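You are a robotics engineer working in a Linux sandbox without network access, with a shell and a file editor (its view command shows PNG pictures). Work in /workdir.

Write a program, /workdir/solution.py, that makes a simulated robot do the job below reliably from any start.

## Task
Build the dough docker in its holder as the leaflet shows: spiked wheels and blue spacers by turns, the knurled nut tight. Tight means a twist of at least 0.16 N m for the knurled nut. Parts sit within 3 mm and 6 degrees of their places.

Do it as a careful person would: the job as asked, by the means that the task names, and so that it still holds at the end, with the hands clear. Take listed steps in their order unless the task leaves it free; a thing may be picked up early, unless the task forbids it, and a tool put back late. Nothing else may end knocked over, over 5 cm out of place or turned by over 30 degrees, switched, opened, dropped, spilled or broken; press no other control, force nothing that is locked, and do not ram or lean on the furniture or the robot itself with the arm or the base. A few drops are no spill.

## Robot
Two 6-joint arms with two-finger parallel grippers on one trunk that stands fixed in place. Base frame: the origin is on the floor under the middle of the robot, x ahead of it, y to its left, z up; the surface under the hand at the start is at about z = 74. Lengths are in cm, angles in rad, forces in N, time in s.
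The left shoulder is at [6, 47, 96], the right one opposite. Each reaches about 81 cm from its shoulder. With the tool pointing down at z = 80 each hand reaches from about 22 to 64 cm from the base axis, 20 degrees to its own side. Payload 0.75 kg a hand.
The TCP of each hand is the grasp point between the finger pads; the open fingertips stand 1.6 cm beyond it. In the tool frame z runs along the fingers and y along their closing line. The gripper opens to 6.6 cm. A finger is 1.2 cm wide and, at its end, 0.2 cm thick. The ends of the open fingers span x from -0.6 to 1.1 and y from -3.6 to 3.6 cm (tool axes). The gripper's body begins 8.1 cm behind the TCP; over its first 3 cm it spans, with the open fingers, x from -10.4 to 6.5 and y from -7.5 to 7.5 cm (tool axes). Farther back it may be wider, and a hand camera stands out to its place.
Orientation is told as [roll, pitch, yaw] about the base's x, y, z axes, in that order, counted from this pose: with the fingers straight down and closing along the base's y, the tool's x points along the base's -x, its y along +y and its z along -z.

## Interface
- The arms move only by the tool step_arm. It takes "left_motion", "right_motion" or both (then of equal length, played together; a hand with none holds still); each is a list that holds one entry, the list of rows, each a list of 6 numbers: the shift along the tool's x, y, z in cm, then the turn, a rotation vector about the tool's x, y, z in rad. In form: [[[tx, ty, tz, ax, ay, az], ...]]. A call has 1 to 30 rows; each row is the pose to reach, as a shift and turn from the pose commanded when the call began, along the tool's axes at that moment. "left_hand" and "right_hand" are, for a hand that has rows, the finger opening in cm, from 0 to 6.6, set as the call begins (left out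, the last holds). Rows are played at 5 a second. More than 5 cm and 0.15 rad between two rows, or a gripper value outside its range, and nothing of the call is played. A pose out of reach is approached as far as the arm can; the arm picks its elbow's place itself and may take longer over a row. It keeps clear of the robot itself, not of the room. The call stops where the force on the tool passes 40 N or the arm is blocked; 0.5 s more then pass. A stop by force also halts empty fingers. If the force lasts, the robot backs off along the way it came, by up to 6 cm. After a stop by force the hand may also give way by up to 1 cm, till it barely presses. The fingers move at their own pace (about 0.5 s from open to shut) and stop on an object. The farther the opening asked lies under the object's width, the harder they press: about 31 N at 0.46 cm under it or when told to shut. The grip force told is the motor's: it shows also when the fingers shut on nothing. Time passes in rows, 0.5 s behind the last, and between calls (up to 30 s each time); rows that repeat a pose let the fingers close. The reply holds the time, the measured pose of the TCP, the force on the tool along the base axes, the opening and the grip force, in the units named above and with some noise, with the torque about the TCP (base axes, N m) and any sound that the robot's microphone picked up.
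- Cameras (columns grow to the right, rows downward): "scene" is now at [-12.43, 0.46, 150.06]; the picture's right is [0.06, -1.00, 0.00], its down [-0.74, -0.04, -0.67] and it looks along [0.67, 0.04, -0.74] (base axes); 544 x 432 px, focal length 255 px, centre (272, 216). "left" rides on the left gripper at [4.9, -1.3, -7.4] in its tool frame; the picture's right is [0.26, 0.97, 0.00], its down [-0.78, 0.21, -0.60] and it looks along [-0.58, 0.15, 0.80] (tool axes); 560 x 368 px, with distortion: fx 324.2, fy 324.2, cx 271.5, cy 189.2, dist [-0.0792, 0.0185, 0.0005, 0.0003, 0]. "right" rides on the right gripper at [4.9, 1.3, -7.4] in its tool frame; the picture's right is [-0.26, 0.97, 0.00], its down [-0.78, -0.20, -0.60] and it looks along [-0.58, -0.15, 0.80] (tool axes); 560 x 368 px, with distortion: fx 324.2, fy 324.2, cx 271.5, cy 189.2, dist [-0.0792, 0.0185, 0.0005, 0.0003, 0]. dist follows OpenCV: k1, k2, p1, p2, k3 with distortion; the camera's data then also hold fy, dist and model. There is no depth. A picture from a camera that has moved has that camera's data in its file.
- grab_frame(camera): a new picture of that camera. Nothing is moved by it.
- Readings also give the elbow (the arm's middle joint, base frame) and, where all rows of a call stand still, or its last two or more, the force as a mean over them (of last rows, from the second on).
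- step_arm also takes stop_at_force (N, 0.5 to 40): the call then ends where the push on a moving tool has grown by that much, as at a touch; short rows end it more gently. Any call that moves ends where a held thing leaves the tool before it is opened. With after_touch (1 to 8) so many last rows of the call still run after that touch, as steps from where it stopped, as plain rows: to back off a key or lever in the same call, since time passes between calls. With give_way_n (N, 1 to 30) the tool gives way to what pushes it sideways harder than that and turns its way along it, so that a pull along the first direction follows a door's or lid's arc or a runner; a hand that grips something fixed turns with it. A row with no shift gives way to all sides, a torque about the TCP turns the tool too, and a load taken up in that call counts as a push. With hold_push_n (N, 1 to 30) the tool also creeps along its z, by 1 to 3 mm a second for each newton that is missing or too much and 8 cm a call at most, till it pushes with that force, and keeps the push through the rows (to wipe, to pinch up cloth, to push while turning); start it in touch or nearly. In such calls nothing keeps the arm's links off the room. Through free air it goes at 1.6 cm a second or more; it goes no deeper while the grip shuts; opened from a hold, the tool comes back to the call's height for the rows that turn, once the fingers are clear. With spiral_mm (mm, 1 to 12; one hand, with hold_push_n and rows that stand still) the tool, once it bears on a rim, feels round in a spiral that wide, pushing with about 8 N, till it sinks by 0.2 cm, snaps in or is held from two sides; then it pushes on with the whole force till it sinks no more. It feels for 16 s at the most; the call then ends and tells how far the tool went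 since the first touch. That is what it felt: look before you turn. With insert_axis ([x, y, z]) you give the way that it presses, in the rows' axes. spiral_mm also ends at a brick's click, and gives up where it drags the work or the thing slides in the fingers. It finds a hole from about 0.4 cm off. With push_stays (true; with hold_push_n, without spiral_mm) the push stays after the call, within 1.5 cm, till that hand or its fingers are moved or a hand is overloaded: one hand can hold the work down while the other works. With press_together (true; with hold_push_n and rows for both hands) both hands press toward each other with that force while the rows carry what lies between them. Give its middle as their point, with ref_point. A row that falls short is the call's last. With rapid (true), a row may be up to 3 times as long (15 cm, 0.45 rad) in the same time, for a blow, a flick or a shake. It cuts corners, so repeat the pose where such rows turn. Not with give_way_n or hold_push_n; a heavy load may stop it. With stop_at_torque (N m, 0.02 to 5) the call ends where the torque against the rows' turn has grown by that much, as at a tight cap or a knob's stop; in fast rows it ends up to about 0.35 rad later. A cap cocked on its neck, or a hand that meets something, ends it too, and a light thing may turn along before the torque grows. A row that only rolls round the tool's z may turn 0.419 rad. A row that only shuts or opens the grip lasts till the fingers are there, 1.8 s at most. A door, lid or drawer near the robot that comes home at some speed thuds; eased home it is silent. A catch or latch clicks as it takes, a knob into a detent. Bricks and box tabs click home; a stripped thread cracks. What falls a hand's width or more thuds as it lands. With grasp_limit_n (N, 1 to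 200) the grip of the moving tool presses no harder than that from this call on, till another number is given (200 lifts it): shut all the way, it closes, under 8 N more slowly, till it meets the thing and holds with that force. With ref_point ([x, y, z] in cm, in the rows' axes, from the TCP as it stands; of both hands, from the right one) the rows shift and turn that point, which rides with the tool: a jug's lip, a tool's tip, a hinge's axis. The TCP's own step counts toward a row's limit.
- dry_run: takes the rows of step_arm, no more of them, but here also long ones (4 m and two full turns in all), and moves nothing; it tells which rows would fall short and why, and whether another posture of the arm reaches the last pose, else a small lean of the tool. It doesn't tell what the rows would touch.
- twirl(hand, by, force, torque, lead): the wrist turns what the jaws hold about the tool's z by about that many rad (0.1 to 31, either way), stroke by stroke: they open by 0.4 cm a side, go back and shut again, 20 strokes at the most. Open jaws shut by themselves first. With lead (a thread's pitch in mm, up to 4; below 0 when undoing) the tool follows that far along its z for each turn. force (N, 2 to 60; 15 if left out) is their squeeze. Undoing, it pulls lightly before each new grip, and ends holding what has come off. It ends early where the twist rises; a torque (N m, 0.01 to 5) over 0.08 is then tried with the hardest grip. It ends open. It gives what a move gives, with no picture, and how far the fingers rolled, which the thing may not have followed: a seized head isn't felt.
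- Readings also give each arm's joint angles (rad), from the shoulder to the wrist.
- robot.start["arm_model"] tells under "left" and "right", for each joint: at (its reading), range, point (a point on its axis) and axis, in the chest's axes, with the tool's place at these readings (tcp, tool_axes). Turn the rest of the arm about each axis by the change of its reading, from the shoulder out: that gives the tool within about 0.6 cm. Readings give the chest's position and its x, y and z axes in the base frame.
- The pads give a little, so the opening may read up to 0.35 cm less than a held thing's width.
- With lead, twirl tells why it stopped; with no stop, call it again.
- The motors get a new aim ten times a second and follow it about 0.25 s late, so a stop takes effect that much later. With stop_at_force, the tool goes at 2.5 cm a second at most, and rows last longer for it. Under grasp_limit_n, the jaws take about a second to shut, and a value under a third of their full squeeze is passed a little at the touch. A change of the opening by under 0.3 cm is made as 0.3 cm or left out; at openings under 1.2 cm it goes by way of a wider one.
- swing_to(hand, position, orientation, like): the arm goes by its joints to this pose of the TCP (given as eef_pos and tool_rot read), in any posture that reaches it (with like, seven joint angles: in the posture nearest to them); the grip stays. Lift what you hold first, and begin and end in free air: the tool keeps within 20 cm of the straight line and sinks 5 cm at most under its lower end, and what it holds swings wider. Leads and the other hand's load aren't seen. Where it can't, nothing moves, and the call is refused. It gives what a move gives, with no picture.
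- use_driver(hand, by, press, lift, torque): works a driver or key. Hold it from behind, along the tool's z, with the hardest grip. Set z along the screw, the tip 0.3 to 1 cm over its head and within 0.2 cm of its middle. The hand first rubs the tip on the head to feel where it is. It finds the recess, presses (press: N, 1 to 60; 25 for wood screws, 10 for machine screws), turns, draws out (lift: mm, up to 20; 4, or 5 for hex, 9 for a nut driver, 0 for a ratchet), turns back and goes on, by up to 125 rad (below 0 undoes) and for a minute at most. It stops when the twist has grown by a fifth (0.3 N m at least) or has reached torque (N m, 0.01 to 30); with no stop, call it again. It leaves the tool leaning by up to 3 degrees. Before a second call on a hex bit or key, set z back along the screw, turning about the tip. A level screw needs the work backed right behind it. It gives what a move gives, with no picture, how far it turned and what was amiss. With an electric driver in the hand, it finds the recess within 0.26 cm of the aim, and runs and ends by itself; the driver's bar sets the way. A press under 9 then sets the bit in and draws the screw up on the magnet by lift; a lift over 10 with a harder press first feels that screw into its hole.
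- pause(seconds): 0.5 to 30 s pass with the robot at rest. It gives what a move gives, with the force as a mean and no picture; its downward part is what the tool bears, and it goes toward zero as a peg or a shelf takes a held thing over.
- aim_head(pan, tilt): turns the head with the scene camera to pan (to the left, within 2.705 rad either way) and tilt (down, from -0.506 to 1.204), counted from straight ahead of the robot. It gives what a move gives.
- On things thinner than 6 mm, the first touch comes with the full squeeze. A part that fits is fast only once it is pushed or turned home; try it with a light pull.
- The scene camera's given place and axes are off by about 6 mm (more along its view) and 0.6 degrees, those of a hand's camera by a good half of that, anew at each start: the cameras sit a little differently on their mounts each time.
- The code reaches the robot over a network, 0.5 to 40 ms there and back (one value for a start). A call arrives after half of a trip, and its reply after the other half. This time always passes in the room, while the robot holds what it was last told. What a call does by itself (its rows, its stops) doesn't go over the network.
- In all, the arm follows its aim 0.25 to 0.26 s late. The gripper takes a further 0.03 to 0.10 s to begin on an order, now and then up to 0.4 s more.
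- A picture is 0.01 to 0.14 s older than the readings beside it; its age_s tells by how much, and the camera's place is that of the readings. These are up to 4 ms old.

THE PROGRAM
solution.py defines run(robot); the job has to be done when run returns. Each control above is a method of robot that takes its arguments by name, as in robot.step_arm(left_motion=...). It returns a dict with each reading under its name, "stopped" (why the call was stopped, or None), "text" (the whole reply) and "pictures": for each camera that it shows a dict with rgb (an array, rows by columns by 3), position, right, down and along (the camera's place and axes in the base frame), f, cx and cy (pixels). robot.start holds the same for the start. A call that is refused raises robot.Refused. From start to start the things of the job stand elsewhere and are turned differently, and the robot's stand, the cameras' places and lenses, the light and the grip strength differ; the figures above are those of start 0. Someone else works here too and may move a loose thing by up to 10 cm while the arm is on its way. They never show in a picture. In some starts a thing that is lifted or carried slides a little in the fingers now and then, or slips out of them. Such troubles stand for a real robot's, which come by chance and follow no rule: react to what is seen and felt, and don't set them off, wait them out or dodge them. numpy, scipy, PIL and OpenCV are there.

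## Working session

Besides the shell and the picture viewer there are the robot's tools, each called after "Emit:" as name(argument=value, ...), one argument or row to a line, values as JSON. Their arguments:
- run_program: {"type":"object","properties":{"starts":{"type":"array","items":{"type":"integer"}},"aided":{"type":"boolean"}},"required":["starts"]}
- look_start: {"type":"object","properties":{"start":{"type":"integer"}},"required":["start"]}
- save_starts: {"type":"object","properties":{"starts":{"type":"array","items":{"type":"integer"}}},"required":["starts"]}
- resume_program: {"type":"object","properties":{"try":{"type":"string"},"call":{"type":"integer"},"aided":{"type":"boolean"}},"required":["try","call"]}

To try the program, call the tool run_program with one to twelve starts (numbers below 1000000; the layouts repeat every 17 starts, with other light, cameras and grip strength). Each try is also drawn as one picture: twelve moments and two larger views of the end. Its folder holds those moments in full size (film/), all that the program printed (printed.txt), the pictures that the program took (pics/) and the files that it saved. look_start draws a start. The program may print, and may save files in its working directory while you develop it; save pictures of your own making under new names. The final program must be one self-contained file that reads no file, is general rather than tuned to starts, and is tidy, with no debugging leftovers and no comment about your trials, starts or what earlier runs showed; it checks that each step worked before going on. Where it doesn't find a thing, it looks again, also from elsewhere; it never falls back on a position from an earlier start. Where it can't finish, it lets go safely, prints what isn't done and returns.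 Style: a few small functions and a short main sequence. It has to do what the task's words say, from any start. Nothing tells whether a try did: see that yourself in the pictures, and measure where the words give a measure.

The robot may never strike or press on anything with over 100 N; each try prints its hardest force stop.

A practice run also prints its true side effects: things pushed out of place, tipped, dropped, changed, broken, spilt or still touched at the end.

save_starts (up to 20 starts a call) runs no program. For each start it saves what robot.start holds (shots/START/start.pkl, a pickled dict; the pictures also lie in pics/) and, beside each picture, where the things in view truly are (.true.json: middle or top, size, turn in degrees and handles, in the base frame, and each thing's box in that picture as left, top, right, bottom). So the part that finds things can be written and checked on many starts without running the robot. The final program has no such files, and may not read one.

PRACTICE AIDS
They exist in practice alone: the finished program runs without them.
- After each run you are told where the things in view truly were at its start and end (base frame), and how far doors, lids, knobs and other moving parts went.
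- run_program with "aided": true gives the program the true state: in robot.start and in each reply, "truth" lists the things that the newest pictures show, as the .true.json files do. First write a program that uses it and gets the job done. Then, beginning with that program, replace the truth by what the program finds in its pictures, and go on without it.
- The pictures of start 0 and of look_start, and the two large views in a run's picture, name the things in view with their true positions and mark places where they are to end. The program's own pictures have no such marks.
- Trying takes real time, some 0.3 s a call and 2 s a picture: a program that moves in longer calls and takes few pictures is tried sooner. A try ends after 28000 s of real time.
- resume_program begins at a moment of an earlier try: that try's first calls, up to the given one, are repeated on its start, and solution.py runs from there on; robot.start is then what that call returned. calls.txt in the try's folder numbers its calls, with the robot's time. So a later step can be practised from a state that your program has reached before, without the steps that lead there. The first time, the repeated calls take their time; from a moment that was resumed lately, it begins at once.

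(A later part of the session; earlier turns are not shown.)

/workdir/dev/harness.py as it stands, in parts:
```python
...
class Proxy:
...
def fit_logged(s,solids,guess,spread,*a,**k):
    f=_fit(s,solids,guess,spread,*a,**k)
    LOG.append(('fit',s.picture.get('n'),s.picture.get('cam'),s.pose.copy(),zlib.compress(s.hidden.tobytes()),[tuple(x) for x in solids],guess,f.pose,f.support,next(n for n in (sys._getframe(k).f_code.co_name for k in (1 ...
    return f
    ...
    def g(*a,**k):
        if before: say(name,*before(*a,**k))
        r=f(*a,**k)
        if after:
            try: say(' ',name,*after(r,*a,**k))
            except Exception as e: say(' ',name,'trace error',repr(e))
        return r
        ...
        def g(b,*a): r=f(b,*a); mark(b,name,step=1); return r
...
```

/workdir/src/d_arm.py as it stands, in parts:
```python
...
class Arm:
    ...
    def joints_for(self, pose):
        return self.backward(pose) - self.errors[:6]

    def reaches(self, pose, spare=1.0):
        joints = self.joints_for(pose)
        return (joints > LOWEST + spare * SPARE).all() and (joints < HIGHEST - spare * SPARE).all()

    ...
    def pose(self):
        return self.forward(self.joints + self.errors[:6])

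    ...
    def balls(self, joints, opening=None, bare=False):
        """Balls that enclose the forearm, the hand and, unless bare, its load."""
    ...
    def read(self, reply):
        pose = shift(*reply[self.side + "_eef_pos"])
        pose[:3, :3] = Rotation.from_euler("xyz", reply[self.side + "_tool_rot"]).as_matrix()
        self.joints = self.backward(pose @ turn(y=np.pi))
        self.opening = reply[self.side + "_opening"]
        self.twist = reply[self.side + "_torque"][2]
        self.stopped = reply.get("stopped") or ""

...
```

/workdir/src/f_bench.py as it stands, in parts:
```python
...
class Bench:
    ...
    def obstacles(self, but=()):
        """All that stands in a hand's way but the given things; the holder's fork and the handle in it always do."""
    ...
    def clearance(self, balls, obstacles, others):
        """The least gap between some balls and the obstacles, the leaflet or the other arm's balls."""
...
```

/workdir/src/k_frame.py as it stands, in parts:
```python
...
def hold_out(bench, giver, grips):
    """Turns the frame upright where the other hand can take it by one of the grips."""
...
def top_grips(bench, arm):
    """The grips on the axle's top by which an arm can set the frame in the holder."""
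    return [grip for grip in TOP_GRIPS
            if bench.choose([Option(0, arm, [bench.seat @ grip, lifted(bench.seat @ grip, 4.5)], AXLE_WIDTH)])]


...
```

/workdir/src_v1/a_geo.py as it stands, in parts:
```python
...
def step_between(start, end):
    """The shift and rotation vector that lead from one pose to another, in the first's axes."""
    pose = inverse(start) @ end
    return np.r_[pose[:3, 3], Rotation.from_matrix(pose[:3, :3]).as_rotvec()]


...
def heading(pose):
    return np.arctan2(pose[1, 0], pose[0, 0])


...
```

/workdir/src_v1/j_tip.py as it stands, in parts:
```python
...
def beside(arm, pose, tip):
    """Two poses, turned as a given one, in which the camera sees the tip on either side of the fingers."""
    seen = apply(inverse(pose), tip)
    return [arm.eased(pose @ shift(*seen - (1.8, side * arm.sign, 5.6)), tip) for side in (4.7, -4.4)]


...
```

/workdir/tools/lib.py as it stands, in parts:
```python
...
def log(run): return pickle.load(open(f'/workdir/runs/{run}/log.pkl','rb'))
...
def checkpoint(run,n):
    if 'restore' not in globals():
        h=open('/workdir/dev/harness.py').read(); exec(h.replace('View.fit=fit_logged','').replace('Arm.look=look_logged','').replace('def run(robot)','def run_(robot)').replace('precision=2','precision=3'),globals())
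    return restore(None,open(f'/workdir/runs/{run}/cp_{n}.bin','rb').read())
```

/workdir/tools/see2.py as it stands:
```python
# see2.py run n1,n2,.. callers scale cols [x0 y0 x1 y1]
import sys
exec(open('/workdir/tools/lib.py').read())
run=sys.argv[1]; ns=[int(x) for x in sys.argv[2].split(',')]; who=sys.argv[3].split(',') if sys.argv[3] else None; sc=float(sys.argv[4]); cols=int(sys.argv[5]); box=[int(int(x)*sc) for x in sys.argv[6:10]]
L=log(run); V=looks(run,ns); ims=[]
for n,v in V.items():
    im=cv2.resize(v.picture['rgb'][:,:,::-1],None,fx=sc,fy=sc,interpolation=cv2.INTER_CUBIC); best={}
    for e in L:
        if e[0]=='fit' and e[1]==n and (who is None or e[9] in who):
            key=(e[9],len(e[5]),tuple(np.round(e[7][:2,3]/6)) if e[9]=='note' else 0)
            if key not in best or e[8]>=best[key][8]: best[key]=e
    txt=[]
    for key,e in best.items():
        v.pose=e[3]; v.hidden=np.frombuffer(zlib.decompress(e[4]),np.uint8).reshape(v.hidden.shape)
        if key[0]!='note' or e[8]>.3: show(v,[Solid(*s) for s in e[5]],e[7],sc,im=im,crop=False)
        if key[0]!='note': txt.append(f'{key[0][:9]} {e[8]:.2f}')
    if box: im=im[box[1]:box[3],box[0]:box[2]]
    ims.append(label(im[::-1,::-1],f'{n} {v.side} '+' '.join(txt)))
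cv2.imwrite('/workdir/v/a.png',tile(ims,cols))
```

View /workdir/v/a.png

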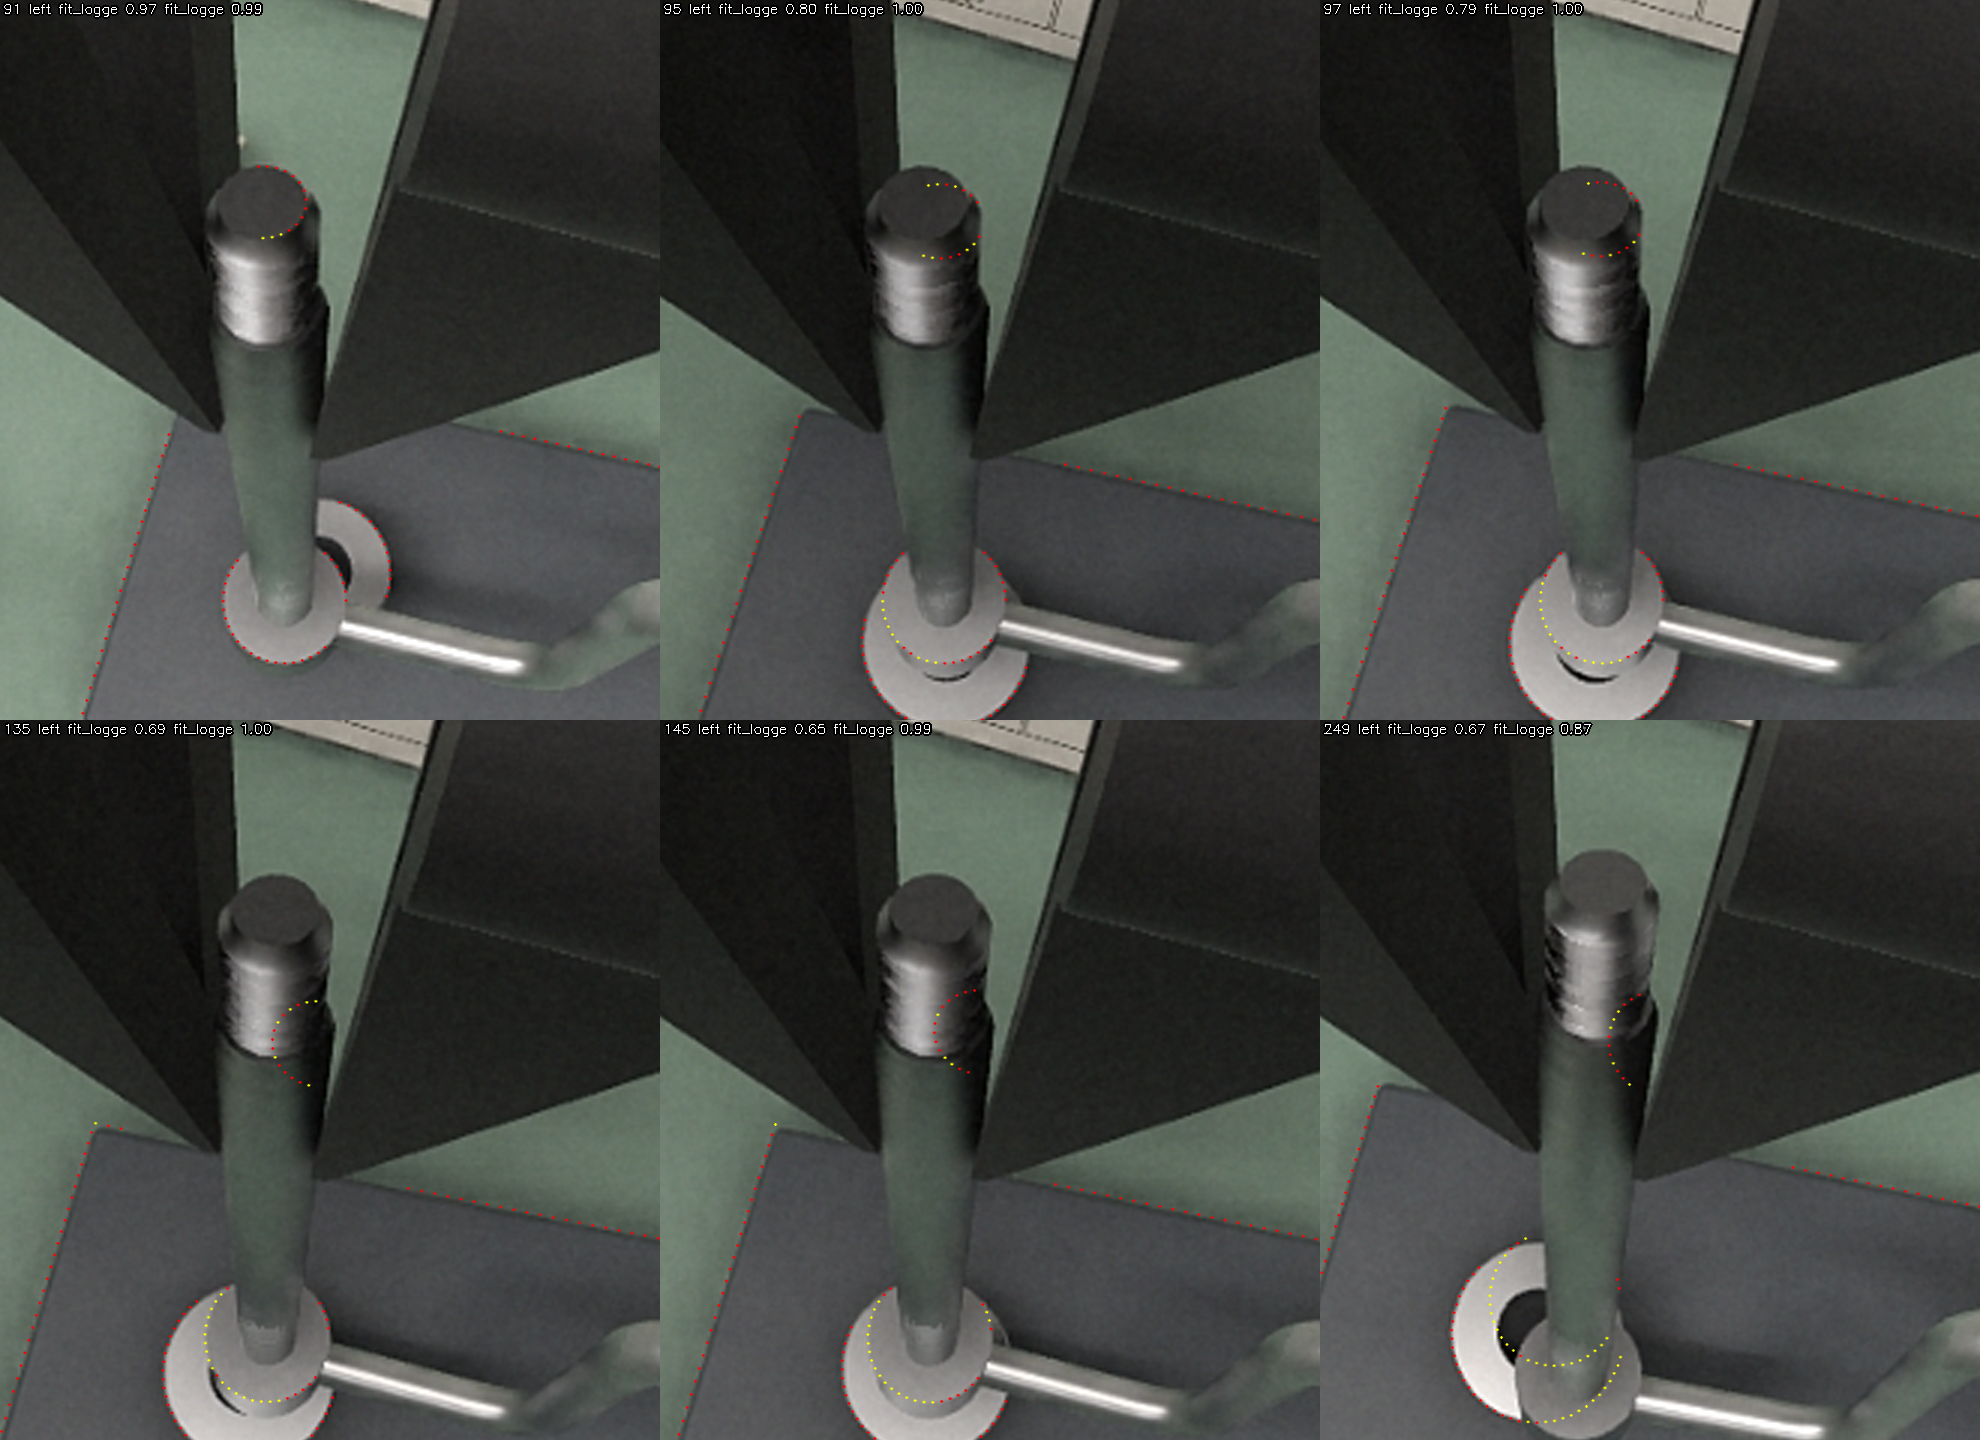

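```bash
cd /workdir; sed -i "s/not in ('seek','<listcomp>','<genexpr>','best_of')/not in ('seek','<listcomp>','<genexpr>','best_of','fit_logged')/; s/for k in (1,2,3,4,5,6))/for k in (1,2,3,4,5,6,7))/" dev/harness.py; ls runs/035_start7/*.bin runs/035_start2/*.bin | tr '\n' ' '; cat tools/mock.py; python3 - <<'E'
exec(open('/workdir/tools/lib.py').read())
for run,n in (('035_start7',55),('035_start2',37),('035_start1',82),('035_start11',94)):
    b=checkpoint(run,n); g=b.right; t=b.left
    b.travel=lambda arm,goal,opening=None:setattr(arm,'joints',arm.joints_for(goal))
    print(run,'held',step_between(np.eye(4),g.held.pose),len(top_grips(b,t)))
    hold_out(b,g,top_grips(b,t)); frame=g.pose@g.held.pose
    print(' frame',frame[:3,3],heading(frame),frame[2,2],'tool z',g.pose[:3,2])
    for grip in top_grips(b,t):
        P=beside(t,frame@grip,frame[:3,3])+[frame@grip]
        print('  ',[bool(t.reaches(p)) for p in P],[round(b.clearance(t.balls(t.joints_for(p),2.8),b.obstacles(),g.balls(g.joints,bare=True)),2) for p in P])
E
```

```text
runs/035_start2/cp_175.bin runs/035_start2/cp_24.bin runs/035_start2/cp_37.bin runs/035_start2/cp_58.bin runs/035_start2/cp_72.bin runs/035_start2/cp_87.bin runs/035_start7/cp_102.bin runs/035_start7/cp_129.bin runs/035_start7/cp_150.bin runs/035_start7/cp_171.bin runs/035_start7/cp_192.bin runs/035_start7/cp_213.bin runs/035_start7/cp_234.bin runs/035_start7/cp_255.bin runs/035_start7/cp_276.bin runs/035_start7/cp_299.bin runs/035_start7/cp_320.bin runs/035_start7/cp_337.bin runs/035_start7/cp_393.bin runs/035_start7/cp_42.bin runs/035_start7/cp_55.bin runs/035_start7/cp_82.bin import sys,traceback
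exec(open('/workdir/tools/lib.py').read())
np.set_printoptions(precision=1,suppress=True)
LEAF={0:(76.3,11),1:(57.3,8),2:(54.7,4),3:(66.5,-7),4:(73.7,8),5:(54.2,-7),6:(72.2,-10),7:(61.7,0),8:(50,-1),9:(68.2,3),10:(58,-12),11:(66,5),12:(64.7,0),13:(51.5,11),14:(58.2,-5),15:(66.5,-12),16:(68,-10)}
EXTRA={2:[(SPACER,(28.5,18)),(SPACER,(26.4,10.2)),(SPACER,(24.6,-.4)),(SPACER,(23.5,4.6)),(NUT,(18.8,-4.6))],8:[(SPACER,p) for p in ((34.1,-14),(30.1,-8.5),(31.6,-1.2),(25.3,-10.6))]+[(NUT,(21.6,-30.7))],5:[(SPACER,(21.2,7.3))],6:[(SPACER,(47.8,-1.7))],13:[(NUT,(18.6,-7))]}
class World:
    class Refused(Exception): pass
    def __init__(s,n,seed=0):
        s.start=start(n); s.rng=rng=np.random.default_rng(seed*100+n); s.things=[]; s.t=0; s.calls=0; s.pics=0; s.on=[]; s.turned=0; s.notes=[]
        s.leaf=Obstacle(shift(LEAF[n][0]+10,LEAF[n][1]),(10,21),0,100)
        for t in things(n):
            c=np.r_[t['centre'][:2],TABLE]; y=np.radians(t['yaw']); k=t['name'].split()[-1]
            if k=='holder': s.holder=Thing(HOLDER,upright(c,y))
            elif k=='frame': s.things.append(Thing(LYING_FRAMES[int(rng.integers(2)) if seed else 0],upright(c,y)))
            elif k!='leaflet': s.things.append(Thing(dict(wheel=WHEEL,spacer=SPACER,nut=NUT)[k],upright(c,y)))
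        for k,p in EXTRA.get(n,[]):
            t=Thing(k,upright((*p,TABLE)))
            if not overlaps(t,s.things): s.things.append(t)
        def okay(t): 
            rest=[o for o in s.things+[s.holder] if o is not t]; P=apply(t.pose,np.vstack([q.corners for q in t.kind.solids]))
            return not overlaps(t,rest,1.5) and not any(overlaps(o,[t],1.5) for o in rest) and P[:,0].min()>18.5 and gap(s.leaf,P).min()>1 and abs(P[:,1]).max()<52
        for kind,cnt in ((SPACER,4),(NUT,1)):
            while sum(t.kind is kind for t in s.things)<cnt:
                t=Thing(kind,upright((s.holder.pose[0,3]-rng.uniform(10,22),s.holder.pose[1,3]+rng.uniform(-18,12),TABLE)))
                if okay(t): s.things.append(t)
        if seed:
            for t in [s.holder]+list(rng.choice(s.things,2)):
                old=t.pose
                for _ in range(200):
                    t.pose=shift(*rng.uniform(-7,7,2))@old@turn(z=rng.normal(0,.15))
                    if okay(t): break
                else: t.pose=old
        s.state={k:v for k,v in s.start.items() if k!='pictures'}; s.cmd={}; s.at={}; s.held={'left':None,'right':None}
        s.arm={a:Arm(s,a,np.zeros(12)) for a in ('left','right')}
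        for a in s.arm: s.cmd[a]=s.arm[a].aim; s.at[a]=s.cmd[a]; s.state[a+'_torque']=[0,0,0]
    def reply(s,**k):
        for a,p in s.at.items():
            s.state[a+'_eef_pos']=p[:3,3]; s.state[a+'_tool_rot']=Rotation.from_matrix((p@turn(y=np.pi))[:3,:3]).as_euler('xyz')
        s.calls+=1; return dict(s.state,**dict(dict(stopped=None,text=''),**k))
    def aim_head(s,**k): return s.reply()
    def hand(s,a,o):
        p=s.at[a]; pad=apply(p,(.3,0,.8)); h=s.held[a]
        if o>0:
            s.state[a+'_opening']=o; s.held[a]=None
            if h and h[0] is not s.holder and not s.held['left' if a=='right' else 'right']:
                t=h[0]; seat=s.holder.pose@SEAT
                if norm(t.pose[:2,3]-seat[:2,3])<.5:
                    if t not in s.on: s.on.append(t)
                    if t in s.things: s.things.remove(t)
                elif t.kind.radius: assert t.pose[2,3]<TABLE+.5,'dropped'; s.notes.append('moved '+t.kind.name)
                else:
                    s.notes.append('frame put down'); t.kind=max(LYING_FRAMES,key=lambda K:(t.pose@inverse(K.lying))[2,2]); t.pose=t.pose@inverse(t.kind.lying)
        elif not h:
            s.state[a+'_opening']=0
            for t in s.things+[s.holder]+[x for x in s.on if x.kind is NUT]:
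                if t.kind is HOLDER: c=[(apply(t.pose@SOCKET,(0,0,1.8)),3.6)]
                elif t.kind.radius: c=[(apply(t.pose,(0,0,.7)),2*t.kind.radius)]
                else:
                    F=t.pose if t.kind is FRAME else t.pose@t.kind.lying; c=[(apply(F,(9.9,0,HANDLE_Z)),2.6),(apply(F,(0,0,-2.5)),1.)]
                for q,w in c:
                    if norm(q-pad)<1.1:
                        if t.kind.lying is not None: t.pose=t.pose@t.kind.lying; t.kind=FRAME
                        s.held[a]=(t,inverse(p)@t.pose); s.state[a+'_opening']=w-.12
    def step_arm(s,**k):
        a='left' if 'left_motion' in k else 'right'; rows=k[a+'_motion'][0]; base=s.cmd[a]; arm=s.arm[a]; assert 1<=len(rows)<=30
        if a+'_hand' in k: assert 0<=k[a+'_hand']<=6.6; s.hand(a,k[a+'_hand'])
        s.t+=len(rows)/5+.5; out={}
        if 'spiral_mm' in k:
            t=s.held[a][0]; rows=[step_between(base,lifted(base,(s.holder.pose@SEAT)[2,3]-.55-t.pose[2,3]))]; out=dict(stopped='measured one'); base=s.cmd[a]=s.at[a]
        for r in rows:
            p=base@moved(r); d=step_between(s.cmd[a],p); roll=norm(d[:5])<1e-6
            if norm(d[:3])>5 or norm(d[3:])>(.419 if roll else .15): raise s.Refused(f'row too long {d}')
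            if not arm.reaches(p,-.02): s.notes.append('REACH '+caller()); s.cmd[a]=s.at[a]; return s.reply(text='out of reach')
            h=s.held[a]; s.cmd[a]=p; q=arm.backward(p); fr=arm.friction(q)*('spiral_mm' not in k); arm.joints=np.clip(arm.joints,q-fr,q+fr); p=s.at[a]=arm.forward(arm.joints); arm.opening=s.state[a+'_opening']
            if h and h[0] is s.holder:
                way=(p@h[1]@SOCKET-s.holder.pose@SOCKET)[:3,3]*(1,1,0); way=way*max(0,1-2/(norm(way)+1e-9)); s.holder.pose=trail(s.holder.pose,way,20)[-1].pose
                s.pulled=getattr(s,'pulled',0)+norm(way)
                for t in s.things:
                    if overlaps(t,[s.holder],-.1): s.notes.append('PUSHED '+t.kind.name)
            elif h and h[0] in s.on:
                s.turned+=d[5]; s.state[a+'_torque']=[0,0,.3 if s.turned>38 else .05]
                if s.turned>38 and 'stop_at_torque' in k: s.cmd[a]=p; return s.reply(stopped='torque; measured one')
            elif h: h[0].pose=p@h[1]
            B=arm.balls(arm.joints); held=[x[0] for x in s.held.values() if x]; pad=apply(p,(0,0,1))
            O=[('leaf',s.leaf),('slab',ROBOT_BASE),('table',Obstacle(np.eye(4),(200,200),0,TABLE-.3))]+[('holder',o) for o in footprint(s.holder)[2*int(norm(pad-apply(s.holder.pose@SOCKET,(0,0,2)))<5):]]+[(t.kind.name,o) for t in s.things if t not in held and norm(t.pose[:3,3]-pad)>(3 if t.kind.radius else 10) for o in footprint(t)]
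            if s.on: O+=[('axle',Obstacle(s.holder.pose@SOCKET,(0,0),.4,91.2))]*int(norm(pad-(s.holder.pose@SEAT)[:3,3])>6)
            for name,o in O:
                b_=gap(o,B[:,:3])+(.25*(B[:,2]-TABLE) if name=='leaf' else 0); u=B[:,2]-o.top; g=(np.hypot(np.maximum(b_,0),np.maximum(u,0))+np.minimum(np.maximum(b_,u),0)-B[:,3]).min()
                if g<-.2: s.notes.append(f'HIT {name} {caller()}')
            oa=s.arm['left' if a=='right' else 'right']; C=oa.balls(oa.joints)
            if (norm(B[:,None,:3]-C[:,:3],axis=2)-C[:,3]-B[:,None,3]).min()<0: s.notes.append('HIT arm '+caller())
        return s.reply(**out)
def caller(): return '>'.join(f.name for f in traceback.extract_stack() if f.name not in ('<module>','caller','step_arm','play','follow','attempt','run','one','<listcomp>'))
class Oracle:
    def __init__(s,w,pose): s.w,s.pose=w,pose; w.pics+=1
    def hide(s,*a): pass
    def sees(s,p):
        q=apply(inverse(s.pose),p); return q[2]>0 and abs(q[0]/q[2])<.85 and abs(q[1]/q[2])<.57
    def seek(s,solids,guess,*a):
        c=[t for t in s.w.things+s.w.on+[s.w.holder] if t.kind.solids is solids]; t=min(c,key=lambda t:norm(t.pose[:3,3]-guess[:3,3]))
        p=t.pose
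        if t.kind is FRAME and t in s.w.on: p=s.w.holder.pose@SEAT
        if t.kind is NUT and t in s.w.on: p=shift(*t.pose[:3,3])
        return Fit(p,float(norm(p[:3,3]-guess[:3,3])<2 and s.sees(apply(p,(0,0,-12) if t.kind is FRAME else (-7.5,0,2) if t.kind is HOLDER else (0,0,0)))),None)
Arm.look=lambda s:Oracle(s.robot,s.camera(s.joints,s.errors))
Bench.learn_mount=lambda s,a:True
def head_view(b):
    for a in b.arms: b.park(a)
    return Oracle(b.robot,camera_pose(b.robot.start['pictures']['scene']))
def find_leaflet(b,v): b.room=np.clip(gap(b.robot.leaf,GRID),-50,50); b.bare[:]=(GRID[...,0]>20)&(abs(GRID[...,1])<56)
Bench.find_holder=lambda s,v,sp:Fit(s.robot.holder.pose,1.,None)
def lfh(s,a,v): s.holder=Thing(HOLDER,s.robot.holder.pose); return True
Bench.learn_from_holder=lfh
def note(s,v): s.things=[Thing(t.kind,t.pose) for t in s.robot.things if t.kind is not FRAME and not any(h and h[0] is t for h in s.robot.held.values())]
def note2(s,v): note(s,v); s.seen|=norm(GRID-v.pose[:2,3],axis=2)<25
Bench.note=note2
def find_tip(views,guess,reach):
    w=views[0].w; tip=(w.holder.pose@SEAT if w.on else [t for t in w.things if t.kind is FRAME][0].pose)[:3,3]; return tip,float(all(v.sees(tip) for v in views))
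tops_stack=lambda *a:True
_U=Unfinished.__init__
def one(n,seed):
    w=World(n,seed); h0=w.holder.pose; t=time.time(); run(w)
    print(f'== {n}/{seed} on {len(w.on)} t {w.t:.0f} calls {w.calls} pics {w.pics} cpu {time.time()-t:.0f} pulled {getattr(w,"pulled",0):.0f} socket {(h0@SOCKET)[:2,3]}->{(w.holder.pose@SOCKET)[:2,3]} yaw {np.degrees(heading(h0)):.0f}->{np.degrees(heading(w.holder.pose)):.0f}',dict(Counter(w.notes)),flush=True)
if __name__=='__main__':
    for a in sys.argv[1:]:
        n,_,seed=a.partition('/'); one(int(n),int(seed or 0))
035_start7 held [-9.693  6.972  0.309 -1.584 -0.003 -0.001] 1
 frame [ 41.   9. 103.] -2.8797932657906435 1.0000000000000002 tool z [-0.261  0.965 -0.013]
035_start2 held [-9.611  7.093  0.392 -1.584  0.003  0.002] 2
 frame [ 41.   9. 103.] -2.8797932657906435 1.0000000000000002 tool z [-0.256  0.967 -0.013]
035_start1 held [-9.078  7.295 -1.903 -1.577 -0.192 -0.195] 2
 frame [ 41.   9. 103.] -2.8797932657906435 1.0 tool z [-0.486  0.874 -0.014]
035_start11 held [-9.629  7.144  0.22  -1.592  0.007  0.001] 2
 frame [ 41.   9. 103.] -2.8797932657906435 0.9999999999999998 tool z [-0.254  0.967 -0.021]
```

```bash
cd /workdir; python3 tools/see2.py 035_start1 133,137,150,153 "" 1.6 2; cp v/a.png v/b.png; python3 tools/see2.py 035_start1 196,240,416,600,556,558 "" 1.1 3; python3 - <<'E'
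exec(open('/workdir/tools/lib.py').read())
print([e[1] for e in log('035_start1') if e[0]=='look' and 550<e[1]<570])
E
```

```text
[556, 558, 562, 565, 567]
```

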